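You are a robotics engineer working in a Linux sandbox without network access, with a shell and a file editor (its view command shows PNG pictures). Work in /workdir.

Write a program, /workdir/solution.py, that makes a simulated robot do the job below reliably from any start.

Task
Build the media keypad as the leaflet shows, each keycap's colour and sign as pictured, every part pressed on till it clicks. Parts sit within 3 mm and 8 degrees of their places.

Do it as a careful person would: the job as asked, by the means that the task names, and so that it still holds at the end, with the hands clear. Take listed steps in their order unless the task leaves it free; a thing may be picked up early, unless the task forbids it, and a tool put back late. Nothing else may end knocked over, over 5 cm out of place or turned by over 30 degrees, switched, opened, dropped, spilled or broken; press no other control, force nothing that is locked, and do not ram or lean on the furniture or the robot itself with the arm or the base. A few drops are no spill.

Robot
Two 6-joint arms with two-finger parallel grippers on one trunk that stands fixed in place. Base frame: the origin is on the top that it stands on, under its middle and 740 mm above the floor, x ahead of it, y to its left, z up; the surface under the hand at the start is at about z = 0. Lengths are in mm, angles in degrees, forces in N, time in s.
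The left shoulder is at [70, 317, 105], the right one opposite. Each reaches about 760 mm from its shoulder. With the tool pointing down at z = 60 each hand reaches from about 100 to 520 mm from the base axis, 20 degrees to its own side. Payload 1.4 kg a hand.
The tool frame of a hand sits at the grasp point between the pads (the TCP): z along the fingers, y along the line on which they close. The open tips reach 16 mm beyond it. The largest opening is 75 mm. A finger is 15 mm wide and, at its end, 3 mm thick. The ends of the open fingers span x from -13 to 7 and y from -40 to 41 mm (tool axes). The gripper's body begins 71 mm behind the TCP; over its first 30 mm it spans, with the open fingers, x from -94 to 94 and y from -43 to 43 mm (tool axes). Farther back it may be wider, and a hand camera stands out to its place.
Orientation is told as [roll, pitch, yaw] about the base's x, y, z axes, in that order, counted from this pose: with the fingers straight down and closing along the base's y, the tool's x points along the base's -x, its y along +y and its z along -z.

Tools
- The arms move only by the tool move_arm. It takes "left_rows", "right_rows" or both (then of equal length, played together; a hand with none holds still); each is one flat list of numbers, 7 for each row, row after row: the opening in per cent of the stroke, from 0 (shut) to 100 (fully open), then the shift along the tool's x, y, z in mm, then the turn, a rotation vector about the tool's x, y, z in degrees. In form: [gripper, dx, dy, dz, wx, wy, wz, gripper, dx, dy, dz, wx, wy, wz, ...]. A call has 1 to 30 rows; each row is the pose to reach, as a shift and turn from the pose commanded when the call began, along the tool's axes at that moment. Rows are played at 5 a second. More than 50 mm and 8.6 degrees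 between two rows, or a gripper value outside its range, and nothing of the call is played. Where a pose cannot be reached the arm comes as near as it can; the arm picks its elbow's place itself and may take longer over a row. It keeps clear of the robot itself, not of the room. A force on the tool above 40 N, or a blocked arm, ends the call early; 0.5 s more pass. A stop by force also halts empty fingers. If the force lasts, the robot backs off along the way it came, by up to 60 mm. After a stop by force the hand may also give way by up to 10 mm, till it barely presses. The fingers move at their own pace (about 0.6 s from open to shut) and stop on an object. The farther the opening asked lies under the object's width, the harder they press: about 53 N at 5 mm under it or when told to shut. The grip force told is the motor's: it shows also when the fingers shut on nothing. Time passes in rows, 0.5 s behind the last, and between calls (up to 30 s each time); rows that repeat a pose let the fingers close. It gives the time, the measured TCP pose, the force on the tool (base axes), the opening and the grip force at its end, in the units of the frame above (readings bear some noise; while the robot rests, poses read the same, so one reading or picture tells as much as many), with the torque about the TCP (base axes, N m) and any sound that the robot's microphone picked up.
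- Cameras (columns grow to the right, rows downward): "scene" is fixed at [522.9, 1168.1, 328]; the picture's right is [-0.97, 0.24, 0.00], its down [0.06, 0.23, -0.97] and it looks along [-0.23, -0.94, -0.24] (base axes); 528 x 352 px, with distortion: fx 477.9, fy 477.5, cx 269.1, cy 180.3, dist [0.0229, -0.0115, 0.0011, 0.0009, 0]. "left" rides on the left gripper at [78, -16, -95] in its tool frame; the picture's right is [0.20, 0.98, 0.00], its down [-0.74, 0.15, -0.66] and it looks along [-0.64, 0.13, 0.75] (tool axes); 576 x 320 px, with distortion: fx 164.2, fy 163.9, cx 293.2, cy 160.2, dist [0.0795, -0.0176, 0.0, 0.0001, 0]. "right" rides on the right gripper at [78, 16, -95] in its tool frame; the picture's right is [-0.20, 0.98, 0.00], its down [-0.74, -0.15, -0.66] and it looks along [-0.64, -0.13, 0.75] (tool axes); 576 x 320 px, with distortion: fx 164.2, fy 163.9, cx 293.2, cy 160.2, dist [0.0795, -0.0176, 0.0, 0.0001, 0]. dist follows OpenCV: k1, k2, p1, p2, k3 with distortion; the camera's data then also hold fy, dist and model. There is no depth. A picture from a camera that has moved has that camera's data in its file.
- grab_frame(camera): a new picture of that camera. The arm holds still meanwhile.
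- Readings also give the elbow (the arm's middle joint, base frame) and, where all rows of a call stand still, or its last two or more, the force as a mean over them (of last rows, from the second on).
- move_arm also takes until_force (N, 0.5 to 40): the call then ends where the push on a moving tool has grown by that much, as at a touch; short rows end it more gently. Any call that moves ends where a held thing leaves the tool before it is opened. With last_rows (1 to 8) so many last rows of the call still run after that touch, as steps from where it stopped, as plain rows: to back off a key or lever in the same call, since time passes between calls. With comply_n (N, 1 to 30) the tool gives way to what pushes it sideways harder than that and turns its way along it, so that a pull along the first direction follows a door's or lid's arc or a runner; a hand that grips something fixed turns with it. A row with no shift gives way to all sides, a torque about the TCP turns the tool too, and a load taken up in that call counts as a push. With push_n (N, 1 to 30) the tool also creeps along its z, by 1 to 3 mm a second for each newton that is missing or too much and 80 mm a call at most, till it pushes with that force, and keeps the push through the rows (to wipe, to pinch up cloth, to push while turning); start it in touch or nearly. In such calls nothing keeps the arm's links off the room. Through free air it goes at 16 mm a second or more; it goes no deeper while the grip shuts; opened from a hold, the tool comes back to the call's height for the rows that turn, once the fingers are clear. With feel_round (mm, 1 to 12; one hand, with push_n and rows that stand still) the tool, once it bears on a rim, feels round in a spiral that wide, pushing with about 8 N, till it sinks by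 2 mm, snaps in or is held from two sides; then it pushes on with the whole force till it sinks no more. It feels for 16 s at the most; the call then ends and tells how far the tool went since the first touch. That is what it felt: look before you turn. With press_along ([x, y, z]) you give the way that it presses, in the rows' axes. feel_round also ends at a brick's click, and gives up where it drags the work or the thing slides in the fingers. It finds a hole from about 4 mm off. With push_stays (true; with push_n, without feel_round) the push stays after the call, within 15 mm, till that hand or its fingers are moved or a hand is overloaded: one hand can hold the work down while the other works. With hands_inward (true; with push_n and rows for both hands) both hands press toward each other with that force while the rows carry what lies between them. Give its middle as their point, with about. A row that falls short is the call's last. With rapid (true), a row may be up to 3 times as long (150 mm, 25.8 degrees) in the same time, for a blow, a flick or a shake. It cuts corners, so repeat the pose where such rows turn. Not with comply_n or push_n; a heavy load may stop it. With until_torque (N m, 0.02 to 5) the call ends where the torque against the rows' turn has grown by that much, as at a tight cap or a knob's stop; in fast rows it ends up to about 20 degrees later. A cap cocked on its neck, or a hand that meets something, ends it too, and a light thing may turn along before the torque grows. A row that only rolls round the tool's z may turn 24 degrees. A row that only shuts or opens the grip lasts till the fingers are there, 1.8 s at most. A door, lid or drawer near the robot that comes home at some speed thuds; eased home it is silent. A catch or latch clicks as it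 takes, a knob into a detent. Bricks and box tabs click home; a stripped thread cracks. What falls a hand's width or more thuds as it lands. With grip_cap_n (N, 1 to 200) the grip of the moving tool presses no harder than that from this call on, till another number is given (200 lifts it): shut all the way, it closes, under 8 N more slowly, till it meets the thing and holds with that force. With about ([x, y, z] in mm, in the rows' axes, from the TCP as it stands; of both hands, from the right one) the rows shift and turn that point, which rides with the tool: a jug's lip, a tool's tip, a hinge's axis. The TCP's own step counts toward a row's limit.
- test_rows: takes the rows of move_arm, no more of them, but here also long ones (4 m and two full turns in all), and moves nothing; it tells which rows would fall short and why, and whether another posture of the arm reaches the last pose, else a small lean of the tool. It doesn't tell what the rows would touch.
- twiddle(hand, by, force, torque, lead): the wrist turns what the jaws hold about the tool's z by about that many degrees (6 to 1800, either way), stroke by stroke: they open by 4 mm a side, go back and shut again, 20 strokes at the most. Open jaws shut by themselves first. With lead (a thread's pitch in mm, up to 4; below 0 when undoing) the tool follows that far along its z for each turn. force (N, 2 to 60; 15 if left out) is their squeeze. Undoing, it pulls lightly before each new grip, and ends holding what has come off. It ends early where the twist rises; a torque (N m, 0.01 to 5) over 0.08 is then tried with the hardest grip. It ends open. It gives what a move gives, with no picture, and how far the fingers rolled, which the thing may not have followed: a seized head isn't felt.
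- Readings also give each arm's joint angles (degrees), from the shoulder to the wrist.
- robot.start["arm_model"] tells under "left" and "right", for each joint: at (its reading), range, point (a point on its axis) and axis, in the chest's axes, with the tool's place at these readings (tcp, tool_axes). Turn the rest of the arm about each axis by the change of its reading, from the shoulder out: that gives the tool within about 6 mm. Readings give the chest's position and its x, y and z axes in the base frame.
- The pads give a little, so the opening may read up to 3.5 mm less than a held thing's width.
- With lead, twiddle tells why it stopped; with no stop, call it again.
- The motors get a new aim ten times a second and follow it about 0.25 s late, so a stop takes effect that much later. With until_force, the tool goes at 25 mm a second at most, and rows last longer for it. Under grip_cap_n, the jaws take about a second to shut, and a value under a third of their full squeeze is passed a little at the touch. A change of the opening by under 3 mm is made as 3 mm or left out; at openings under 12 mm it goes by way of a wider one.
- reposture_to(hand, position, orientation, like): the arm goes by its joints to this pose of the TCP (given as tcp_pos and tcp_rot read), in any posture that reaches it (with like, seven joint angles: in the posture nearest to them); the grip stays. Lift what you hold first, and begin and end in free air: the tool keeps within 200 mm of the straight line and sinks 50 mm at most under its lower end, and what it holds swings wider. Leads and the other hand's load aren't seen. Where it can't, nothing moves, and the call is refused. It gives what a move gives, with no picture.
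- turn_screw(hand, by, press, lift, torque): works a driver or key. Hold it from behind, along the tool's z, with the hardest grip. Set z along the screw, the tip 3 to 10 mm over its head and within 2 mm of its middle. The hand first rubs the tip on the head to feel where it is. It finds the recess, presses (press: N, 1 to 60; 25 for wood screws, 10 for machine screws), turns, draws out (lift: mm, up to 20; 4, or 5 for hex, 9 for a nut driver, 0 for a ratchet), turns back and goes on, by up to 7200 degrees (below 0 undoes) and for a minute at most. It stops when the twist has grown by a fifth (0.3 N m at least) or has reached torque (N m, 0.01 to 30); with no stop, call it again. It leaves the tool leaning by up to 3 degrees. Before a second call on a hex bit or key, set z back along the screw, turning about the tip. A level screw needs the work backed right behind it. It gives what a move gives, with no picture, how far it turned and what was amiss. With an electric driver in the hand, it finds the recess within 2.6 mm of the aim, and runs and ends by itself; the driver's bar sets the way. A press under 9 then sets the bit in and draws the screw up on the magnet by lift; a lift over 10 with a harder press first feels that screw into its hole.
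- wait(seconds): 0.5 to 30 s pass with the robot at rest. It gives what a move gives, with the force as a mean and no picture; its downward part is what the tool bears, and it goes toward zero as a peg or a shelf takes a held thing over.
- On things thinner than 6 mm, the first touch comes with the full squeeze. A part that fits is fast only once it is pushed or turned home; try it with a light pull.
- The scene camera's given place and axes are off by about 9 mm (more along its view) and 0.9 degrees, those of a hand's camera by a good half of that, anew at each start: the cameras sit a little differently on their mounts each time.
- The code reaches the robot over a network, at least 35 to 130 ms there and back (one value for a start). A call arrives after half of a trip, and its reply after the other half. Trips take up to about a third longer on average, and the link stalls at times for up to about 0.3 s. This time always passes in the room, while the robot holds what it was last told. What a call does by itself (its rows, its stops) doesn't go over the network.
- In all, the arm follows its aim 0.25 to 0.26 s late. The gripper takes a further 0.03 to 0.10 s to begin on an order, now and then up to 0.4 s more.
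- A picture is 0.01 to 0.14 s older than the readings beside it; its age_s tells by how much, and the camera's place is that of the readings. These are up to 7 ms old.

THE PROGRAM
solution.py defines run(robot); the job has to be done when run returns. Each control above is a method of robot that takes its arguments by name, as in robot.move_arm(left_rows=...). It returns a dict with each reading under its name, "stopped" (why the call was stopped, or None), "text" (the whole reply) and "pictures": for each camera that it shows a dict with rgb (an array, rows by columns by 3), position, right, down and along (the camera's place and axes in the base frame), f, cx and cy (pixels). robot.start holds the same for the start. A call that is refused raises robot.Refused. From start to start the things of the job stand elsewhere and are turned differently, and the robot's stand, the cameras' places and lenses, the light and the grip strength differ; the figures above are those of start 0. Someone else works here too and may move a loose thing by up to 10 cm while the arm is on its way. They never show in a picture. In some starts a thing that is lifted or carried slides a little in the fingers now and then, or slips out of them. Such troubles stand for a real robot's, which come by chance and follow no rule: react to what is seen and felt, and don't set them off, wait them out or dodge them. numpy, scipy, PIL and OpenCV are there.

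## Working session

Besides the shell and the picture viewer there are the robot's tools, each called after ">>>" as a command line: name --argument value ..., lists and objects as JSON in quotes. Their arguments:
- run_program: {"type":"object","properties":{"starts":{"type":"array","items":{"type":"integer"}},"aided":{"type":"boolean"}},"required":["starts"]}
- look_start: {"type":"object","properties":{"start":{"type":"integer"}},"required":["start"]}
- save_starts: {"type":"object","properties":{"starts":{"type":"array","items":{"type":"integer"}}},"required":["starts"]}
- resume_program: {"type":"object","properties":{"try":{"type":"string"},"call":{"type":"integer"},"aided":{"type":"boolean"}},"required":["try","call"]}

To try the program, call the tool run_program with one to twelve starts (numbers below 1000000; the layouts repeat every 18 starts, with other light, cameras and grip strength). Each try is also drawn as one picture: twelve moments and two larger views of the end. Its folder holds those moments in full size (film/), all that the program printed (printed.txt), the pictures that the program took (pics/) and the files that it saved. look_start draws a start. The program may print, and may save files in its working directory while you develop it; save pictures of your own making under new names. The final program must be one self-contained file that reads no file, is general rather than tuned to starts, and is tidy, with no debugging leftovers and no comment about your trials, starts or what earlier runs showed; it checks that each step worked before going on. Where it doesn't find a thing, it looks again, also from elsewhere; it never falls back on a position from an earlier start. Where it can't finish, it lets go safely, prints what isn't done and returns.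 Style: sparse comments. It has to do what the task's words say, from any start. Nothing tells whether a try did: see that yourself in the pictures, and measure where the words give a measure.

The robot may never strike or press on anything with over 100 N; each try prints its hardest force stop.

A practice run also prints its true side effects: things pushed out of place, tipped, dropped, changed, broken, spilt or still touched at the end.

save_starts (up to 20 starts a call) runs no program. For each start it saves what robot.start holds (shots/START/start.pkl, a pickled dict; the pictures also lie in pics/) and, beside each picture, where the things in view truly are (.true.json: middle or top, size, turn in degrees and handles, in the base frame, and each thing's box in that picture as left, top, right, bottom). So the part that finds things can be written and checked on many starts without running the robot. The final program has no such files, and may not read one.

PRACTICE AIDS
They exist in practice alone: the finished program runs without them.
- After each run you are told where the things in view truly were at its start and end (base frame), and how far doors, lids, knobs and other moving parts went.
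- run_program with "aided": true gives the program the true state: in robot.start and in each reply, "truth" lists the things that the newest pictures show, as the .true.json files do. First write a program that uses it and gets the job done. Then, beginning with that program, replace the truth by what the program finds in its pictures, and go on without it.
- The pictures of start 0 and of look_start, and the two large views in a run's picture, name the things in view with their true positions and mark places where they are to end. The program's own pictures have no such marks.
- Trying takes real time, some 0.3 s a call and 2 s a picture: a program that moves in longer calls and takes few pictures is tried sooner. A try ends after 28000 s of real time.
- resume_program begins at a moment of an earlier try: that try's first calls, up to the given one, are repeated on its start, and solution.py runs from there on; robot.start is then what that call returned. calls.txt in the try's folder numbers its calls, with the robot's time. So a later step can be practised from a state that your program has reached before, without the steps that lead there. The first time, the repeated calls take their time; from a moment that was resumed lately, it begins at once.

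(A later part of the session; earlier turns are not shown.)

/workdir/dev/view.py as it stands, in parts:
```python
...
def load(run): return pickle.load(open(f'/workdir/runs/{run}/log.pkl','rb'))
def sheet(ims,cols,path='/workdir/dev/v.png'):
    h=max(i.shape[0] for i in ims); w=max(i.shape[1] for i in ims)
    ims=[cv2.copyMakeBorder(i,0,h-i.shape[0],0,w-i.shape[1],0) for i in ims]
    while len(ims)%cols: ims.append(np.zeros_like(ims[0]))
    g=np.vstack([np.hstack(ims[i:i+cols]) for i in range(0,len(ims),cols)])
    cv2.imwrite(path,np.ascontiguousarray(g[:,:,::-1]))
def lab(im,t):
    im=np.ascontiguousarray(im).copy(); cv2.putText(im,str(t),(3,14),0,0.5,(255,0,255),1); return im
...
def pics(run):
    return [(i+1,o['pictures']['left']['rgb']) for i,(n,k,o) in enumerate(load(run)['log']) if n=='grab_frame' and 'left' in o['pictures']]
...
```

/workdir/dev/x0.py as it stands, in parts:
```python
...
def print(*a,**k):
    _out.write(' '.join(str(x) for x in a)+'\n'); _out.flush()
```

```bash
cd /workdir; cat src/e_hand.py src/f_things.py src/g_room.py src/h_survey.py
```

```text
PLAY = np.array([0.2, 0.48, 0.43, 0.2, 0.23, 0.23])


class Gauge:
    """Learns from flat things on the table how the true arm differs from its readings."""

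    def __init__(self, arm):
        self.arm, self.marks = arm, {}
        self.state = np.r_[np.zeros(12), 0.16, 0, 0, 0, 0.12, 0.06, -1, 0, -1.3, 0, 0, 0]
        self.spread = np.diag(np.r_[0, [2.0] * 5, 0, 0.12, 0.12, 0.3, 0.3, 0, 0.05, 0, 0, 0.03, 0.05, 0.04,
                                    [1.5] * 3, [0.3] * 3] ** 2)

    def bend(self, q, side):
        return self.state[:6] + self.state[6:12] * self.arm.weight(q) - self.state[12:18] * side

    def flange(self):
        return nudge(np.eye(4), self.state[18:24])

    def hand(self, q, side):
        return self.arm.pose(q + self.bend(q, side)) @ self.flange()

    def mark(self, name):
        x, y, z, yaw = self.state[self.marks[name]]
        return shift(x, y, z) @ spin(0, 0, yaw)

    def loosen(self, name, mm, degrees):
        index = self.marks[name]
        self.spread[index, index] += np.array([mm, mm, 0, degrees]) ** 2

    def rates(self, q, side, point):
        """How each unknown shifts and turns the hand at a point, and how each joint does."""
        hand, J = self.hand(q, side), self.arm.rates(q + self.bend(q, side), point)[1]
        R, H = hand[:3, :3], np.zeros((6, len(self.state)))
        H[:, :18] = np.hstack([J, J * self.arm.weight(q), -J * side])
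        H[:3, 18:21], H[3:, 21:24] = R, R
        H[:3, 21:24] = np.radians(np.cross(R.T, point - hand[:3, 3])).T
        return H, J

    def touch(self, q, side, point, height):
        """Learns that a point of the hand is at a known height."""
        h = self.rates(q, side, point)[0][2]
        gain = self.spread @ h / (h @ self.spread @ h + 0.5 ** 2)
        self.state = self.state + gain * (height - point[2])
        self.spread -= np.outer(gain, h @ self.spread)

    def learn(self, name, height, view, fit):
        seen = inverse(view.hand) @ fit.pose
        if name not in self.marks:
            self.marks[name] = np.arange(4) + len(self.state)
            self.state = np.r_[self.state, fit.pose[:2, 3], height, heading(fit.pose[:3, 0])]
            self.spread = np.pad(self.spread, (0, 4))
            self.spread[self.marks[name], self.marks[name]] = np.array([100, 100, 0.3, 30]) ** 2
        before, q, side = self.state.copy(), view.q, view.side
        for _ in range(3):
            pose = self.hand(q, side) @ seen
            H, J = self.rates(q, side, pose[:3, 3])
            H[[0, 1, 2, 5], self.marks[name]] = -1
            noise = 4 * np.linalg.inv(fit.information + 1e-3 * np.eye(6)) + 0.07 ** 2 * J @ J.T
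            noise += np.diag(np.repeat([0.4, 0.15], 3) ** 2)
            surprise = offset(self.mark(name), pose) + H @ (self.state - before)
            total = H @ self.spread @ H.T + noise
            gain = self.spread @ H.T @ np.linalg.inv(total)
            self.state = before + gain @ surprise
        self.spread -= gain @ total @ gain.T
        return math.sqrt(surprise @ np.linalg.solve(total, surprise))


class Hand:
    """The left hand: where it truly is, how to move it, and what its camera sees."""

    def __init__(self, robot):
        self.robot, self.arm = robot, Arm(robot.start)
        self.gauge = Gauge(self.arm)
        self.q, self.lag, self.side, self.opening = self.arm.rest, np.zeros(6), np.zeros(6), 75.0
        self.blocked, self.snapped = False, False
        self.note(robot.start, self.q)
        view = View(robot.start["pictures"]["left"])
        self.lens, self.balance, self.mount = view.lens, None, None
        self.drawn_mount = inverse(self.arm.pose(self.q)) @ view.pose

    def note(self, reply, aim, plain=True):
        R = Rotation.from_euler("xyz", reply["left_tcp_rot"], degrees=True).as_matrix() @ np.diag([-1.0, 1, -1])
        self.reply, self.width = reply, reply["left_width"]
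        self.force = np.array(reply.get("left_mean force") or reply["left_force"])
        self.blocked = plain and not reply.get("stopped") and self.force[2] > 2.5
        self.snapped |= any(sound in str(reply.get("heard")) for sound in ("snap", "click"))
        self.follow(frame(R, reply["left_tcp_pos"]), np.array(reply["left_joint angles"])[Arm.JOINTS], aim)

    def follow(self, tool, rough, aim):
        q = self.arm.solve(tool, rough)
        q = rough if q is None or np.abs(q - rough).max() > 1 else q
        self.side = np.clip(self.side + (q - self.q) / 0.15, -1, 1)
        trail = np.where(np.abs(q - self.q) > 0.15, np.sign(q - self.q), aim - q)
        self.q, self.lag = q, aim - q if self.blocked else np.clip(trail, -PLAY, PLAY)

    @property
    def pose(self):
        return self.gauge.hand(self.q, self.side)

    def joints(self, pose, near=None):
        """The readings at which the hand is at that pose, or None."""
        q = self.arm.solve(pose @ inverse(self.gauge.flange()), near)
        return None if q is None else q - self.gauge.bend(q, 0)

    def send(self, aims, **options):
        for first in range(0, len(aims), 30):
            origin = inverse(self.arm.pose(self.q + self.lag))
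            steps = [origin @ self.arm.pose(aim) for aim in aims[first:first + 30]]
            rows = [float(v) for step in steps for v in (self.opening / 0.75, *step[:3, 3], *turn_vector(step))]
            reply = self.robot.move_arm(left_rows=rows, **options)
            self.note(reply, aims[first:first + 30][-1], "push_n" not in options)
            if self.reply["stopped"]:
                return False
        return True

    def aims(self, stations, stride):
        """Commands that lead through these joint angles, leading each joint by its play."""
        aims, last = [self.q + self.lag], self.q - self.gauge.state[12:18] * self.side
        for q in stations:
            way = np.where(np.abs(q - last) > 0.04, np.sign(q - last), 0)
            lead = way * (PLAY + self.gauge.state[12:18])
            still = np.clip(aims[-1], last - 1.5 * PLAY, last + 1.5 * PLAY)
            start, aim = np.where(way, last + lead, still), np.where(way, q + lead, still)
            steps = [self.arm.rates(between)[1] @ (aim - start) for between in np.linspace(start, aim, 3)]
            count = int(max(max(norm(step[:3]) / stride, norm(step[3:]) / 6.5) for step in steps)) + 1
            aims += list(np.linspace(start, aim, count + 1)[1:])
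            last = np.where(way, q, last)
        return aims[1:]

    def go(self, poses, stride=30, rest=0, **options):
        stations = [self.joints(pose) for pose in poses]
        aims = self.aims(stations, stride)
        return self.send(aims + aims[-1:] * rest, **options)

    def creep(self, pose, point, weights):
        """The small step of the fewest joints, and the fewest reversals, that brings a point of the hand there."""
        now, slack = self.pose, self.gauge.state[12:18]
        J = self.arm.rates(self.q + self.gauge.bend(self.q, self.side), place(now, point))[1] * weights[:, None]
        error = offset(pose @ shift(*point), now @ shift(*point)) * weights
        options = []
        for used in itertools.product((0, 1), repeat=6):
            A = J * used
            step = np.linalg.solve(A.T @ A + 0.05 * np.eye(6), A.T @ error)
            way = np.sign(step)
            lead = (way * (PLAY + slack) - self.lag - slack * self.side) * used
            risk = np.linalg.norm(J, axis=0) * (0.25 * np.abs(lead) + 0.02 * np.array(used))
            options.append((norm(A @ step - error) ** 2 + norm(risk) ** 2, step + lead))
        return self.q + self.lag + min(options, key=lambda option: option[0])[1]

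    def settle(self, pose, sideways=0.6, upright=1.0, tries=6, point=(2, 0, 16)):
        """Creeps up on a pose until a point of the hand is where it belongs."""
        weights = np.array([1, 1, sideways / upright, 0.6, 0.6, 0.6])
        for _ in range(tries):
            error = offset(pose @ shift(*point), self.pose @ shift(*point))
            if norm(error[:2]) < sideways and abs(error[2]) < upright and norm(error[3:]) < 1.5:
                return True
            if norm(error) > 12:
                self.go([pose])
            else:
                self.send([self.creep(pose, point, weights)])
        return False

    def grip(self, opening, **options):
        self.opening = opening
        self.send([self.q + self.lag] * 3, **options)

    def look(self):
        view = View(self.robot.grab_frame(camera="left")["pictures"]["left"], self.lens, self.balance)
        self.follow(view.pose @ inverse(self.drawn_mount), self.q, self.q + self.lag)
        view.q, view.side, self.balance = self.q, self.side, view.balance
        if self.mount is None:
            self.find_fingers(view)
        self.locate(view).hide(finger_pieces(self.width, more=1.0), view.hand)
        return view

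    def locate(self, view):
        view.hand = self.gauge.hand(view.q, view.side)
        view.pose = view.hand @ self.mount
        return view

    def find_fingers(self, view):
        """Measures where the camera sits on the hand."""
        view.pose = self.drawn_mount
        fit = Fit(Model(finger_pieces(self.width)), [view], np.eye(4), (5, 0.1), ((8, 8), (4, 8), (2, 6), (1, 8)))
        self.mount = inverse(fit.pose) @ self.drawn_mount
def at_height(z, places):
    return [(x, y, z) for x, y in places]


def case_probes(filled=0):
    holes = at_height(CASE_HEIGHT, HOLES[filled:] + [SLOT])
    plain = at_height(CASE_HEIGHT, [(x, y) for x in (14, 54) for y in (-20, 0, 20)] + [(x, 0) for x, _ in HOLES[:3]])
    return [("grey", 1, border(CASE_HEIGHT, 118, 78)), ("grey", -0.5, border(CASE_HEIGHT, 140, 100)),
            ("table", 0.5, border(0, 146, 106)), ("grey", 0.5, plain), ("dark", -0.5, plain), ("dark", 1, holes)]


def holder_probes():
    sockets = np.array(at_height(HOLDER_HEIGHT, SOCKETS))
    return [("orange", 1, border(12, 192, 88, 8)), ("orange", -1, border(12, 218, 114, 8)),
            ("dark", 0.15, sockets), ("dark", -0.15, sockets * (-1, 1, 1))]


def tray_probes():
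    return [("grey", 1, border(6, 214, 114, 8)), ("table", 1, border(4, 244, 144, 8)),
            ("paper", -0.5, border(6, 150, 90, 4))]


def leaflet_face():
    """The printed face's frame in the leaflet's own: x along its foot, y up its slope."""
    return shift(0, -96, 0) @ spin(63, 0, 0)


def leaflet_probes():
    def rim(side, low, high):
        return place(leaflet_face(), [(x, low, 0) for x in np.linspace(-200, 200, 12)]
                     + [(x, y, 0) for x in (-side, side) for y in (40, 100, 160, 220, 280)]
                     + [(x, high, 0) for x in (-100, 0, 100)])

    return [("paper", 1, rim(204, 6, 290)), ("paper", -1, rim(218, -8, 306)),
            ("table", 0.5, [(x, -108, 0) for x in np.linspace(-200, 200, 12)])]


def finger_points():
    """One finger's surface, with y counted outward from its pad."""
    points = []
    for z in (16, 13, 10, 7, 4, 0, -5, -12, -20, -30, -42, -52):
        back, front, inner, outer, rear = (np.interp(z, FINGER[:, 0], column) for column in FINGER.T[1:])
        for share in np.linspace(0, 1, 5 if z > 5 else 7):
            x = front + (back - front) * share
            points += [(x, inner, z), (x, outer + (rear + 1 - outer) * share, z)]
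    return np.array(points)


def box_points(low, high, counts):
    return np.array(list(itertools.product(*(np.linspace(*ends) for ends in zip(low, high, counts)))))


TIPS = finger_points()
BODY = np.vstack([box_points((-94, -43, -150), (-20, 43, -71), (3, 3, 3)),
                  box_points((-20, -60, -101), (30, 60, -66), (2, 4, 2)),
                  box_points((64, -30, -110), (94, -2, -80), (2, 2, 2)),
                  circle(-170, 120, n=8), circle(-240, 120, n=8)])
OUTLINE = np.vstack([BODY, box_points((-4, -20, 16), (8, 20, 16), (2, 2, 1)), oblong(-50, 72, 90, (-28, 0))])
HEADROOM = 44.0


def fingers_at(*widths):
    return np.vstack([TIPS * (1, side, 1) + (0, side * width / 2, 0) for width in widths for side in (1, -1)])


class Block:
    """A box that the hand keeps clear of."""

    def __init__(self, pose, low, high, margin=0.0):
        low, high = np.array(low, float), np.array(high, float)
        self.pose = pose @ shift(*(low + high) / 2)
        self.inward, self.half, self.margin = inverse(self.pose), (high - low) / 2, margin

    def gap(self, points):
        beyond = np.abs(place(self.inward, points)) - self.half
        return float((np.linalg.norm(np.maximum(beyond, 0), axis=1) + np.minimum(beyond.max(1), 0)).min()) - self.margin


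def gap(blocks, points):
    """The least distance from the points to any block."""
    middle = points.mean(0)
    radius = np.linalg.norm(points - middle, axis=1).max()
    return min([b.gap(points) for b in blocks if norm(b.pose[:3, 3] - middle) < norm(b.half) + radius + 30] + [30.0])


class Stuck(Exception):
    """A step could not be done."""


class Room:
    """What stands on the table, and the ways past it."""

    def __init__(self, hand):
        self.hand, self.arm, self.low = hand, hand.arm, {}
        self.tall = {"pole": Block(np.eye(4), (-1, -1, 0), (1, 1, 600), 52),
                     "base": Block(shift(*self.arm.root), (-1, -1, 0), (1, 1, 165), 66)}
        self.dice = np.random.default_rng(0)

    def allows(self, q, pose, slack=0.0):
        return (self.arm.room(q) > 4 - slack / 3 and 14 - slack < q[2] < 147 + slack / 2
                and gap(self.tall.values(), place(pose, OUTLINE)) > -slack)

    def reaches(self, *poses):
        return all(self.allows(self.hand.joints(pose), pose) for pose in poses)

    def clearance(self, points, without=None):
        blocks = [block for name, group in self.low.items() if name != without for block in group]
        return min(points[:, 2].min(), gap(blocks, points))

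    def above(self, pose, load=()):
        """The pose lifted until the fingertips and their load pass over everything low."""
        lowest = place(pose, np.vstack([OUTLINE, *load]))[:, 2].min()
        return shift(0, 0, max(HEADROOM - lowest, 0)) @ pose

    def free(self, start, goal, points, floor):
        for q in np.linspace(start, goal, int(np.abs(goal - start).max() / 3) + 3)[1:-1]:
            pose = self.hand.gauge.hand(q, 0)
            if not self.allows(q, pose, 6) or place(pose, points)[:, 2].min() < floor:
                return False
        return True

    def route(self, start, goal, load):
        points = np.vstack([OUTLINE, *load])
        floor = min([HEADROOM] + [place(self.hand.gauge.hand(q, 0), points)[:, 2].min() for q in (start, goal)]) - 4
        if self.free(start, goal, points, floor):
            return [goal]
        for spread in np.linspace(2, 25, 400):
            via = start + (goal - start) * self.dice.uniform(0.2, 0.8) + self.dice.normal(0, spread, 6)
            if self.free(via, goal, points, floor) and self.free(start, via, points, floor):
                return [via, goal]
        raise Stuck("no clear way for the arm")

    def lift(self, load=()):
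        """Straight up out of the low things, as far as the arm reaches."""
        hand = self.hand
        for share in (1, 0.7, 0.4):
            pose = nudge(hand.pose, share * offset(self.above(hand.pose, load), hand.pose))
            if pose[2, 3] < hand.pose[2, 3] + 4:
                return True
            if self.allows(hand.joints(pose), pose, 8):
                return hand.go([pose], stride=14)
        return True

    def travel(self, pose, load=()):
        hand = self.hand
        if not self.lift(load):
            return False
        aims = hand.aims(self.route(hand.q, hand.joints(pose), load), 34)
        return hand.send(aims + aims[-1:])

    def lookout(self, point, distance, yaw=0, pitch=0):
        """A pose near the one asked from which the hand's camera sees a point well, or None."""
        facing = shift(*point) @ spin(0, 0, heading(point - self.arm.root))
        options = itertools.product(range(-20, 41, 10), (1, 0.6, 0), (0, 40, 80), (0, 25, -25))
        for lean, share, back, aside in sorted(options, key=lambda o: abs(o[0] - pitch) + abs(yaw) * (1 - o[1]) / 2
                                               + o[2] / 3 + abs(o[3])):
            pose = (facing @ shift(-back, 0, 0) @ spin(0, -lean, 0) @ spin(0, 0, yaw * share + aside)
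                    @ shift(40, 0, distance) @ DOWN)
            pose = self.above(pose)
            if self.reaches(pose):
                return pose
        return None
class Survey:
    """Finds the large things, and gauges the arm on the case and the holder."""

    PROBES = {"case": case_probes, "holder": holder_probes, "tray": tray_probes, "leaflet": leaflet_probes}
    ENOUGH = {"case": 0.5, "holder": 0.45, "tray": 0.62, "leaflet": 0.3}

    def __init__(self, robot):
        self.hand = Hand(robot)
        self.room, self.gauge = Room(self.hand), self.hand.gauge
        self.scene = View(robot.start["pictures"]["scene"])
        self.views, self.places = [], {}

    def look(self):
        self.views.append(self.hand.look())
        return self.views[-1]

    def look_at(self, point, distance, yaw=0, pitch=0):
        pose = self.room.lookout(np.asarray(point, float), distance, yaw, pitch)
        if pose is not None:
            self.room.travel(pose)
        return self.look()

    def sweep(self):
        """Views of all the table within reach."""
        for reach, headings in ((230, (30, -10, -50)), (420, (-20, 10, 40)), (560, (35, 10))):
            for towards in headings:
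                yield self.look_at(self.room.arm.root + turn(Z * towards) @ X * reach, 110, 0, 10)

    def seek(self, name, views, near=None, radius=130):
        """A large thing's place on the table, or None."""
        centre, radius = (self.room.arm.root, 700) if near is None else (near[:3, 3], radius)
        views, probes = [view if view is self.scene else self.hand.locate(view) for view in views], self.PROBES[name]()
        rough = search(views, probes, centre, radius, 5.0, range(0, 360, 4))[0][1]
        score, pose = search(views, probes, rough[:3, 3], 12, 1.5, heading(rough[:3, 0]) + np.arange(-5, 5.1))[0]
        return pose if score > self.ENOUGH[name] else None

    def set(self, name, pose, margin=10):
        self.places[name] = pose = level(pose, 0)
        if name == "leaflet":
            self.room.tall[name] = Block(pose @ leaflet_face(), (-210, 0, -120), (210, 297, 0), margin)
            self.room.low[name] = [Block(pose, (-210, -96, 0), (210, 96, 3))]
        elif name == "tray":
            self.room.low[name] = [Block(pose, (-115, -65, 0), (115, 65, TRAY_FLOOR))]
            self.room.low["rim"] = [Block(pose, (x - w, y - d, 0), (x + w, y + d, 9)) for x, y, w, d in (
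                (113, 0, 3, 65), (-113, 0, 3, 65), (0, 63, 115, 3), (0, -63, 115, 3))]
        elif name == "holder":
            self.room.low[name] = [Block(pose, (-102, -50, 0), (102, 50, HOLDER_HEIGHT))]
        else:
            self.room.low[name] = [Block(pose, (-64, -44, 0), (64, 44, CASE_HEIGHT)),
                                   Block(pose @ shift(*SHAFT, 0), (-3, -3, 0), (3, 3, 28.5))]

    def find(self, name, distance=85):
        """Sees a large thing from the hand: where it was last seen, else anywhere."""
        if name in self.places:
            view = self.look_at(self.places[name][:3, 3], distance, 0, 10)
            pose = self.seek(name, [view], self.places[name])
        else:
            pose = self.seek(name, self.views) if self.views else None
        views = self.sweep()
        while pose is None:
            view = next(views, None)
            if view is None:
                raise Stuck(f"the {name} is not to be seen")
            pose = self.seek(name, [view])
        self.set(name, pose)

    def measure(self, name, model, height, view):
        """Fits the case or the holder in one view and lets the gauge learn from it."""
        last = self.places[name]
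        yaws = heading(last[:3, 0]) + np.arange(-8, 9, 2)
        score, rough = search([view], self.PROBES[name](), last[:3, 3], 40, 2.0, yaws)[0]
        if score > self.ENOUGH[name]:
            self.gauge.learn(name, height, view, Fit(model, [view], level(rough, height), (8, 3), ((2, 10), (1, 10))))
            for known in self.gauge.marks:
                self.set(known, self.gauge.mark(known))

    def begin(self):
        for name in self.PROBES:
            pose = self.seek(name, [self.scene])
            if pose is not None:
                self.set(name, pose, 50)
        for name, model, height, shots in (
                ("case", case_model(), CASE_HEIGHT, ((60, 70, 0), (60, -70, 10), (45, 0, -10))),
                ("holder", holder_model(), HOLDER_HEIGHT, ((60, -50, 25), (60, 50, 25)))):
            self.find(name)
            self.measure(name, model, height, self.views[-1])
            self.see_leaflet(25)
            for shot in shots:
                self.measure(name, model, height, self.look_at(self.places[name][:3, 3] + Z * height, *shot))
        self.find("tray")
        self.see_leaflet(10)

    def see_leaflet(self, margin):
        pose = self.seek("leaflet", self.views, self.places.get("leaflet"))
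        if pose is not None:
            self.set("leaflet", pose, margin)
```

```bash
cd /workdir; cat dev/mk.sh dev/x0.py dev/rec.py dev/lib.py dev/view.py dev/e8.py dev/layouts.py; cut -c1-300 dev/lay.py; ls runs
```

```text
#!/bin/bash
cd /workdir; cat src/[a-y]_*.py dev/rec.py dev/lay.py dev/x0.py dev/$1.py > solution.py; python -m pyflakes solution.py 2>/dev/null | head; python -c "compile(open('solution.py').read(),'s','exec')"
DOWN=spin(0,180,0)
def truth(robot,name):
    c=[o for o in robot.start['truth'] if o['name']=='keypad case'][0]['centre']
    T=min(LAYOUTS.values(),key=lambda T:min(norm(np.array(o[1:4])-c) for o in T if o[0]=='keypad case'))
    return [dict(centre=o[1:4],yaw=o[4],tilt=o[5]) for o in T if o[0]==name]
def tpose(o,z): return shift(*o['centre'][:2],z)@spin(0,0,o['yaw'])
def say(h,tag):
    r=h.reply; extra=[l for l in r['text'].split('\n') if not l.startswith(('left_','right_','chest','time','left joints','stopped'))]
    print(f"[{len(h.robot.log)}] {tag}: pos",h.pose[:3,3],'F',r['left_force'],'w',r['left_width'],'g',r['left_grip_force'],(r['stopped'] or '')[:70],extra,flush=True)
def raw(h,rows,**kw):
    rows=[float(v) for r in rows for v in (h.opening/.75,*r,*[0]*(6-len(r)))]
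    r=h.robot.move_arm(left_rows=rows,**kw); h.note(r,h.q); h.lag*=0
BIG=((8,6),(4,6),(2,5),(1,8))
def calib(h,name,T,views):
    m,pr,z={'case':(case_model(),case_probes(),CASE_HEIGHT),'holder':(holder_model(),holder_probes(),12)}[name]; c=T[:3,3]; hd=heading(c-h.arm.root)
    for yaw,pitch,d in views:
        P=shift(c[0],c[1],z)@spin(0,0,hd)@spin(0,-pitch,0)@spin(0,0,yaw)@shift(45,0,d)@DOWN
        if h.arm.room(h.joints(P))<3: print('skip'); continue
        h.go([P],rest=1); v=h.look(); sc,G=search([v],pr,T[:2,3],45,2,np.arange(-8,9,2)+heading(T[:3,0]))[0]
        f=Fit(m,[v],shift(0,0,z)@G,(8,3),((2,10),(1,10))); print(name,offset(f.pose,T),'mis %.1f'%f.misfit,'surprise %.1f'%h.gauge.learn(name,z,v,f)); T=h.gauge.mark(name)
    return T
def green(v):
    r,gg,b=blur(v.rgb,0.7).transpose(2,0,1)
    v.ground=(((gg>r*1.04)&(gg>b*1.1)&(gg>45))|((r>gg*1.45)&(gg>b*1.6)&(r>100))).astype(np.float32)
def multi(m,v,T,slack,d=4):
    return min((Fit(m,[v],shift(dx,dy,0)@T,slack,((2,8),(1,8)),prior=T,around=T) for dx in (-d,d) for dy in (-d,d)),key=lambda f:f.misfit)
def flat(T): return shift(*T[:3,3])@spin(0,0,heading(T[:3,0]))
def pick_best(h,poses): return max(poses,key=lambda T:h.arm.room(h.joints(T)))
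def keep(name,fit,k=5): cv2.imwrite(name+'.png',np.ascontiguousarray(show(fit,k)[...,::-1]))
def show(fit,k=4,i=0):
    p=fit.patches[i]; m,w,dr,_,_=p.compare(fit.pose)
    im=np.hstack([p.rgb,dr*(0.3+0.7*w[...,None]),128+2*m*w[...,None]]).clip(0,255).astype(np.uint8)
    return cv2.resize(im[::-1,::-1],None,fx=k,fy=k,interpolation=cv2.INTER_NEAREST)
def run(robot):
    robot=Rec(robot)
    try: work(robot)
    except Exception:
        import traceback; print(traceback.format_exc())
    robot.save()
_out=open('out.txt','w')
def print(*a,**k):
    _out.write(' '.join(str(x) for x in a)+'\n'); _out.flush()
import pickle as _pk, time as _tm
np.set_printoptions(precision=2,suppress=True,linewidth=190)
class Rec:
    def __init__(s,robot):
        s._r=robot; s.start=robot.start; s.Refused=robot.Refused; s.log=[]; s.notes=[]
    def __getattr__(s,name):
        f=getattr(s._r,name)
        def call(**kw):
            o=f(**kw); s.log.append((name,kw,o)); return o
        return call
    def note(s,*a): s.notes.append((len(s.log),)+a)
    def save(s): _pk.dump(dict(start=s.start,log=s.log,notes=s.notes),open('log.pkl','wb'))
def read_pose(r): return frame(Rotation.from_euler('xyz',r['left_tcp_rot'],degrees=True).as_matrix()@np.diag([-1.,1,-1]),r['left_tcp_pos'])
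import os; os.environ["OPENBLAS_NUM_THREADS"]="1"
import sys,pickle,time
sys.path.insert(0,'/workdir/dev')
import view as V
for f in ('a_geom','b_models','c_fit','d_arm','d_view','e_hand','f_things','g_room','h_survey'): exec(open(f'/workdir/src/{f}.py').read(),globals())
np.set_printoptions(precision=2,suppress=True,linewidth=170)
cv2.setNumThreads(1)
_l={}

class PView:
    def __init__(s,pic,pose=None):
        k=(pic['f'],pic['cx']); 
        if k not in _l: _l[k]=Lens(pic)
        s.lens=_l[k]; s.rgb=pic['rgb'].astype(np.float32)
        s.pose=frame(squared(np.c_[pic['right'],pic['down'],pic['along']]),pic['position']) if pose is None else pose
        s.valid=np.ones(s.lens.shape,np.float32); s.ground=s.valid.copy(); s.light=1.0
    def pixels(s,P): return s.lens.project(place(inverse(s.pose),P))
def toolT(r): return frame(Rotation.from_euler('xyz',r['left_tcp_rot'],degrees=True).as_matrix()@np.diag([-1.,1,-1]),r['left_tcp_pos'])
def show(fit,k=4,i=0):
    p=fit.patches[i]; m,w,dr,_,_=p.compare(fit.pose)
    im=np.hstack([p.rgb,dr*(0.3+0.7*w[...,None]),128+2*m*w[...,None]]).clip(0,255).astype(np.uint8)
    return cv2.resize(im[::-1,::-1],None,fx=k,fy=k,interpolation=cv2.INTER_NEAREST)
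def calibrate(build,g,groups,poses,free,rounds=5,soft=30,sig=1.0,rot=0.05,every=3,P0=None):
    """groups: list of lists of views sharing one pose; build(g) or build(g,view)"""
    g=np.array(g,float); g0=g.copy(); poses=list(poses); n=len(free); P0=P0 or list(poses)
    B=(lambda g,k:build(g,k)) if build.__code__.co_argcount==2 else (lambda g,k:build(g))
    for it in range(rounds):
        S=np.eye(n)/sig**2; b=(g0-g)[free]/sig**2; tot=0; back=[]
        for k,vs in enumerate(groups):
            H=np.zeros((n+6,n+6)); r=np.zeros(n+6)
            for v in vs:
                m=B(g,v); ms=[]
                for j in free:
                    gg=g.copy(); gg[j]+=0.1; ms.append(B(gg,v))
                p=Patch(v,m,poses[k],7); e,w,_,_,cl=p.compare(poses[k]); use=(w>0)&(cl<0.995)
                J=[]
                for mm in ms:
                    p.model=mm; J.append((e-p.compare(poses[k])[0])[use]/0.1)
                p.model=m
                for j in range(6):
                    h=0.1 if j<3 else 0.1*57/m.radius
                    J.append((e-p.compare(nudge(poses[k],np.eye(6)[j]*h))[0])[use]/h)
                J=np.stack(J,-1); er=(e[use]**2).sum(1)/soft**2; W=1/(1+er)/NOISE**2
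                JW=(J*W[:,None,None]).reshape(-1,n+6); H+=JW.T@J.reshape(-1,n+6); r+=JW.T@e[use].ravel(); tot+=np.log1p(er).sum()
            K=np.diag([.05]*3+[rot]*3); r[n:]+=K@offset(P0[k],poses[k])
            Hi=np.linalg.inv(H[n:,n:]+K); S+=H[:n,:n]-H[:n,n:]@Hi@H[n:,:n]; b+=r[:n]-H[:n,n:]@Hi@r[n:]; back.append((Hi,H[n:,:n],r[n:]))
        d=np.linalg.solve(S+0.5*np.eye(n),b)*1.3; g[free]+=d
        poses=[nudge(T,Hi@(1.3*r-Hc@d)) for T,(Hi,Hc,r) in zip(poses,back)]
        if it%every==0 or it==rounds-1: print(it,round(tot),g,flush=True)
    print('sd',np.sqrt(np.diag(np.linalg.inv(S))))
    return g,poses
def wire(v,m,T,k=4):
    im=cv2.resize(v.rgb.astype(np.uint8),None,fx=k,fy=k,interpolation=cv2.INTER_CUBIC)
    for p in m.pieces:
        u=(v.pixels(place(T,p.points))+.5)*k-.5
        for a,b in p.edges: cv2.line(im,tuple(u[a].astype(int)),tuple(u[b].astype(int)),(255,0,0) if p.paints[0]!='mask' else (0,0,255))
    return im[::-1,::-1]
exec(open('/workdir/dev/rec.py').read())
LAY=pickle.load(open('/workdir/dev/layouts.pkl','rb'))
def tr(s,name,z=0): return [shift(o[1],o[2],z)@spin(0,0,o[4]) for o in LAY[s%18] if o[0]==name]
DOWN=spin(0,180,0); BIG=((8,6),(4,6),(2,5),(1,8))
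class Replay:
    """walks a log, keeping a Hand's state"""
    def __init__(s,run):
        s.D=V.load(run); s.start=s.D['start']; s.h=Hand(s); s.i=0; s.tags={n[0]:n[1:] for n in s.D['notes']}
    def grab_frame(s,camera): return s.D['log'][s.i][2]
    def __iter__(s):
        for s.i,(n,k,o) in enumerate(s.D['log']):
            if n=='grab_frame':
                if 'left' in o['pictures']: yield s.i+1,s.tags.get(s.i+1,(None,))[0]
            elif 'left_tcp_pos' in o: s.h.note(o,s.h.q)
def repose(h,v):
    v.hand=h.gauge.hand(v.q,v.side); v.pose=v.hand@h.mount; return v
import glob
def TL(s):
    return LAY[s%18]
def surveyed(run):
    """Survey with all logged views; gauge learnt from case and holder; M maps truth to gauge frame"""
    R=Replay(run); s=int(run.split('start')[1]); S=Survey(R); R.h=S.hand; S.truth={}; S.calls=[]
    for n in ('case','holder'): S.set(n,S.seek(n,[S.scene]),50)
    for c,tag in R:
        v=S.look(); v.call=c; k=len(S.views)
        for t in R.D['log'][c-1][2].get('truth',[]):
            if k<14: S.truth.setdefault(t['name'],{})[tuple(np.round(np.array(t['centre'])/12))]=t
        if k<=4: S.measure('case',case_model(),CASE_HEIGHT,v)
        elif k<=7:
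            if 'holder' not in S.gauge.marks:
                p=S.places['holder']; S.set('holder',p if abs(wrap(heading(p[:3,0])+135))<90 else p@spin(0,0,180))
            S.measure('holder',holder_model(),12,v)
    for v in S.views: S.hand.locate(v)
    S.M=level(S.gauge.mark('case')@inverse(tr(s,'keypad case',CASE_HEIGHT)[0]),0); S.s=s; S.run=run
    S.truth={k:list(v.values()) for k,v in S.truth.items()}
    return S
RUNS=[d.split('/')[-1] for d in sorted(glob.glob('/workdir/runs/01[67]_*'))]
import sys,pickle,cv2,numpy as np
def load(run): return pickle.load(open(f'/workdir/runs/{run}/log.pkl','rb'))
def sheet(ims,cols,path='/workdir/dev/v.png'):
    h=max(i.shape[0] for i in ims); w=max(i.shape[1] for i in ims)
    ims=[cv2.copyMakeBorder(i,0,h-i.shape[0],0,w-i.shape[1],0) for i in ims]
    while len(ims)%cols: ims.append(np.zeros_like(ims[0]))
    g=np.vstack([np.hstack(ims[i:i+cols]) for i in range(0,len(ims),cols)])
    cv2.imwrite(path,np.ascontiguousarray(g[:,:,::-1]))
def lab(im,t):
    im=np.ascontiguousarray(im).copy(); cv2.putText(im,str(t),(3,14),0,0.5,(255,0,255),1); return im
def zoom(im,x,y,w,h,k):
    return cv2.warpAffine(im,np.array([[k,0,-(x-w/2)*k],[0,k,-(y-h/2)*k]],float),(int(w*k),int(h*k)),flags=cv2.INTER_CUBIC)
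if __name__=='__main__':
    L=load(sys.argv[1])['log']
    idx=[int(a) for a in sys.argv[2:]] or range(len(L))
    sheet([lab(L[i]['pic']['rgb'][::-1,::-1],f"{i} {L[i]['tag']}") for i in idx],3)
def proj(pic,P):
    P=np.atleast_2d(P)-pic['position']; z=P@pic['along']; x=P@pic['right']/z; y=P@pic['down']/z
    k1,k2,p1,p2,k3=pic['dist']; r=x*x+y*y; m=1+k1*r+k2*r*r
    return np.c_[pic['cx']+pic['f']*(x*m+2*p1*x*y+p2*(r+2*x*x)),pic['cy']+pic['fy']*(y*m+p1*(r+2*y*y)+2*p2*x*y)]
def pics(run):
    return [(i+1,o['pictures']['left']['rgb']) for i,(n,k,o) in enumerate(load(run)['log']) if n=='grab_frame' and 'left' in o['pictures']]
def crops(run,calls,cols=4,w=110,h=90,k=4,dy=0,dx=0):
    P=dict(pics(run)); sheet([lab(zoom(np.ascontiguousarray(P[c][::-1,::-1]),283+dx,185+dy,w,h,k),c) for c in calls],cols)
def work(robot):
    S=Survey(robot); h=S.hand; L=h.gauge.learn
    def learn(name,z,v,f):
        old=h.gauge.mark(name) if name in h.gauge.marks else f.pose
        print(len(robot.log),name,offset(f.pose,old),'mis %.1f'%f.misfit,'surprise %.1f'%L(name,z,v,f),'pos',h.pose[:3,3])
    h.gauge.learn=learn
    t=_tm.time(); S.begin(); print('time',_tm.time()-t)
    M=h.gauge.mark('case')@inverse(tpose(truth(robot,'keypad case')[0],CASE_HEIGHT))
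    for n,tn in (('holder','switch holder'),('tray','keycap tray'),('leaflet','keypad leaflet')):
        T=truth(robot,tn)
        if T and n in S.places: print(n,offset(S.places[n],M@tpose(T[0],0))[[0,1,5]])
    print('mount',offset(h.mount,h.drawn_mount)[:3])
    robot.note('survey')
    S.look_at(S.places['tray'][:3,3],45,-60,0)
    far=max(truth(robot,'key switch'),key=lambda o:norm(np.array(o['centre'])-h.arm.root)); S.look_at(place(M,far['centre']),55,0,30)
    S.look_at(place(M,truth(robot,'display module')[0]['centre']),55,0,10)
import json,glob,pickle,numpy as np
L={}
for d in glob.glob('/workdir/shots/*'):
    s=int(d.split('/')[-1])%18; T=L.setdefault(s,{})
    for f in glob.glob(d+'/pics/*.true.json'):
        J=json.load(open(f))
        for o in (J if isinstance(J,list) else J['things']): T[(o['name'],tuple(o['centre']))]=(o['name'],*o['centre'],o['yaw'],o['tilt'])
L={s:list(T.values()) for s,T in L.items()}
for s,T in L.items():
    n=[o[0] for o in T]
    if 'keycap tray' not in n:
        b=[o for o in T if o[0]=='blue keycap'][0]; a=np.radians(b[4]); c,si=np.cos(a),np.sin(a)
        T.append(('keycap tray',round(b[1]+23.2*c-23.6*si),round(b[2]+23.2*si+23.6*c),5,b[4],0))
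pickle.dump(L,open('/workdir/dev/layouts.pkl','wb'))
if __name__=='__main__':
  for s in sorted(L):
    f=lambda n:' '.join('(%d,%d,%d y%d%s)'%(*o[1:5],' t%d'%o[5] if o[5] else '') for o in L[s] if o[0]==n)
    print(s,'case',f('keypad case'),'leaf',f('keypad leaflet'),'hold',f('switch holder'),'tray',f('keycap tray'),'disp',f('display module'),'\n   ',f('key switch'))
LAYOUTS={3: [('keypad case', 367.0, 286.0, 14.0, 161.0, 0), ('key switch', 589.0, 421.0, 8.0, 160.0, 0), ('key switch', 645.0, 431.0, 8.0, 26.0, 0), ('key switch', 604.0, 486.0, 8.0, 38.0, 0), ('key switch', 411.0, 482.0, 8.0, 132.0, 0), ('key switch', 458.0, 525.0, 8.0, 112.0, 0), ('key switch', 46
002_start1
003_start0
004_start2
006_start0
007_start0
008_start0
009_start0
009_start23
010_start12
010_start2
011_start12
012_start10
013_start10
014_start10
015_start3
016_start2
016_start9
017_start19
017_start25
017_start28
017_start35
017_start40
017_start44
017_start52
017_start60
```

```bash
cd /workdir; python dev/layouts.py; python - <<'E'
import pickle
L=pickle.load(open('dev/layouts.pkl','rb'))
for s in (0,2,9): print([o for o in L[s] if 'cap' in o[0] or 'knob' in o[0]])
E
cat > dev/t19.py <<'E'
from lib import *
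ims=[]
for r in ('017_start52','017_start25'):
    P=V.pics(r)
    ims+=[V.lab(p[::-1,::-1],f'{r} {c}') for c,p in P[3:]][:9]
V.sheet([cv2.resize(i,None,fx=.9,fy=.9) for i in ims],3)
E
cd dev; python t19.py
```

```text
0 case (353,346,14 y-33) leaf  hold (495,467,6 y-135) tray (158,135,5 y-128) disp (374,455,10 y66 t90) 
    (571,353,8 y78) (542,387,8 y105) (605,435,8 y-139) (525,589,8 y51) (492,561,8 y102) (478,353,8 y-20)
1 case (388,297,14 y105) leaf  hold (512,509,6 y-144) tray (202,167,5 y-119) disp (406,448,10 y93 t90) 
    (597,411,8 y98) (552,433,8 y-30) (582,460,8 y105) (558,572,14 y-144) (501,374,8 y-177) (480,515,14 y-144)
2 case (306,279,14 y-62) leaf (458,100,133 y-126) hold (495,467,6 y-135) tray (158,147,5 y-139) disp (425,495,6 y136 t25) 
    (593,529,10 y90 t17) (552,367,8 y-100) (646,482,8 y175) (522,588,8 y-16) (466,549,8 y-47 t79) (377,445,8 y166)
3 case (367,286,14 y161) leaf  hold (495,467,6 y-135) tray (129,158,5 y-130) disp (533,529,14 y32) 
    (589,421,8 y160) (645,431,8 y26) (604,486,8 y38) (411,482,8 y132) (458,525,8 y112) (462,468,14 y-135)
4 case (433,318,14 y-57) leaf  hold  tray (214,200,5 y-129) disp (429,501,10 y-72 t24) 
    (658,478,8 y-139) (640,510,8 y-58) (609,444,8 y-111) (564,588,14 y-134) (482,390,8 y12) (548,425,8 y-75)
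5 case (298,308,14 y125) leaf (490,58,133 y-124) hold (527,499,6 y-123) tray (163,158,5 y-130) disp (430,373,6 y166 t25) 
    (593,388,8 y-156) (541,404,8 y54) (607,448,8 y-172) (547,574,14 y-123) (432,497,8 y142) (480,537,8 y-132)
6 case (329,291,14 y2) leaf (458,34,133 y-142) hold  tray (148,155,5 y-145) disp (510,589,10 y55 t90) 
    (567,394,8 y135) (612,485,8 y-89) (557,431,8 y-12) (394,401,8 y-92) (445,515,8 y-132) (462,468,14 y-135)
7 case (315,311,14 y165) leaf  hold (495,467,6 y-135) tray (168,142,5 y-147) disp (381,437,10 y178 t24) 
    (569,380,8 y13) (524,406,8 y-82) (589,439,8 y79) (530,536,14 y-135) (558,572,8 y30) (516,594,8 y93)
8 case (388,270,14 y147) leaf (484,58,133 y-140) hold  tray (167,139,5 y-138) disp (487,359,6 y72 t25) 
    (595,526,8 y-141) (613,434,8 y72) (522,399,8 y-20) (549,568,9 y-45 t6) (496,502,14 y-135) (470,537,8 y-70)
9 case (353,360,14 y129) leaf  hold  tray (210,181,5 y-129) disp (500,497,14 y-121) 
    (586,518,8 y-116 t79) (604,433,8 y-32) (625,500,8 y-107) (469,406,8 y-109) (496,382,8 y135) (421,451,8 y86)
10 case (310,305,14 y58) leaf (462,0,133 y-137) hold  tray (180,143,5 y-130) disp (579,544,9 y72 t22) 
    (523,409,9 y115 t6) (576,416,8 y-81) (496,434,14 y-135) (530,536,14 y-135) (383,450,8 y-150) (430,362,8 y-105)
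11 case (386,308,14 y-94) leaf  hold (530,502,6 y-135) tray (187,198,5 y-131) disp (402,456,6 y-60 t25) 
    (639,525,8 y156) (620,458,8 y-77) (577,414,8 y1) (517,585,8 y158) (447,515,8 y81) (467,403,8 y-44)
12 case (390,297,14 y-43) leaf (455,65,133 y-127) hold (495,467,6 y-135) tray (158,164,5 y-133) disp (449,500,11 y-11 t28) 
    (606,482,8 y6) (568,407,8 y-165) (513,398,8 y64) (402,468,8 y-146) (375,443,8 y-155) (516,579,8 y154)
13 case (292,302,14 y-24) leaf  hold (495,467,6 y-135) tray (137,162,5 y-136) disp (420,370,6 y-120 t25) 
    (618,446,8 y127) (517,391,8 y48) (641,473,8 y-106) (471,355,8 y-159) (566,557,8 y73) (509,574,8 y-163)
14 case (341,358,14 y-37) leaf  hold  tray (174,191,5 y-132) disp (568,634,6 y131 t25) 
    (644,429,8 y112) (605,461,8 y2) (532,470,14 y-135) (461,518,8 y39) (498,561,8 y-95) (511,388,8 y44)
15 case (375,267,14 y-7) leaf (488,28,133 y-132) hold  tray (146,140,5 y-130) disp (373,448,6 y-83 t25) 
    (594,443,8 y-104) (577,376,8 y165) (616,497,8 y-16) (528,589,8 y108) (484,370,8 y33) (443,504,8 y101)
16 case (304,298,14 y39) leaf  hold (495,467,6 y-135) tray (152,163,5 y-131) disp (444,416,14 y-135) 
    (595,423,8 y-90) (589,593,8 y-112) (559,385,8 y58) (389,412,8 y-88 t79) (417,382,8 y146) (481,356,8 y-151)
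17 case (367,319,14 y-87) leaf  hold  tray (177,175,5 y-133) disp (449,421,9 y-125 t23) 
    (621,452,8 y-111) (673,498,8 y43) (617,497,8 y-39) (544,611,8 y108) (467,531,8 y169) (533,422,9 y132 t11)
[('blue keycap', 154.0, 168.0, 9.0, -128.0, 0), ('green keycap', 221.0, 176.0, 9.0, -128.0, 0), ('purple keycap', 124.0, 130.0, 9.0, -128.0, 0), ('yellow keycap', 162.0, 100.0, 9.0, -128.0, 0), ('red keycap', 183.0, 206.0, 9.0, -128.0, 0), ('white keycap', 192.0, 138.0, 9.0, -128.0, 0), ('copper knob', 112.0, 76.0, 12.0, -128.0, 0), ('keycap tray', 158, 135, 5, -128.0, 0)]
[('blue keycap', 160.0, 180.0, 9.0, -139.0, 0), ('green keycap', 228.0, 176.0, 9.0, -139.0, 0), ('red keycap', 196.0, 212.0, 9.0, -139.0, 0), ('white keycap', 191.0, 144.0, 9.0, -139.0, 0), ('keycap tray', 158.0, 147.0, 5.0, -139.0, 0), ('purple keycap', 124.0, 149.0, 9.0, -139.0, 0), ('yellow keycap', 155.0, 113.0, 9.0, -139.0, 0), ('copper knob', 102.0, 98.0, 12.0, -139.0, 0)]
[('blue keycap', 206.0, 215.0, 9.0, -129.0, 0), ('green keycap', 274.0, 222.0, 9.0, -129.0, 0), ('purple keycap', 176.0, 178.0, 9.0, -129.0, 0), ('yellow keycap', 213.0, 148.0, 9.0, -129.0, 0), ('red keycap', 237.0, 252.0, 9.0, -129.0, 0), ('white keycap', 244.0, 185.0, 9.0, -129.0, 0), ('copper knob', 163.0, 124.0, 12.0, -129.0, 0), ('keycap tray', 210.0, 181.0, 5.0, -129.0, 0)]
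```

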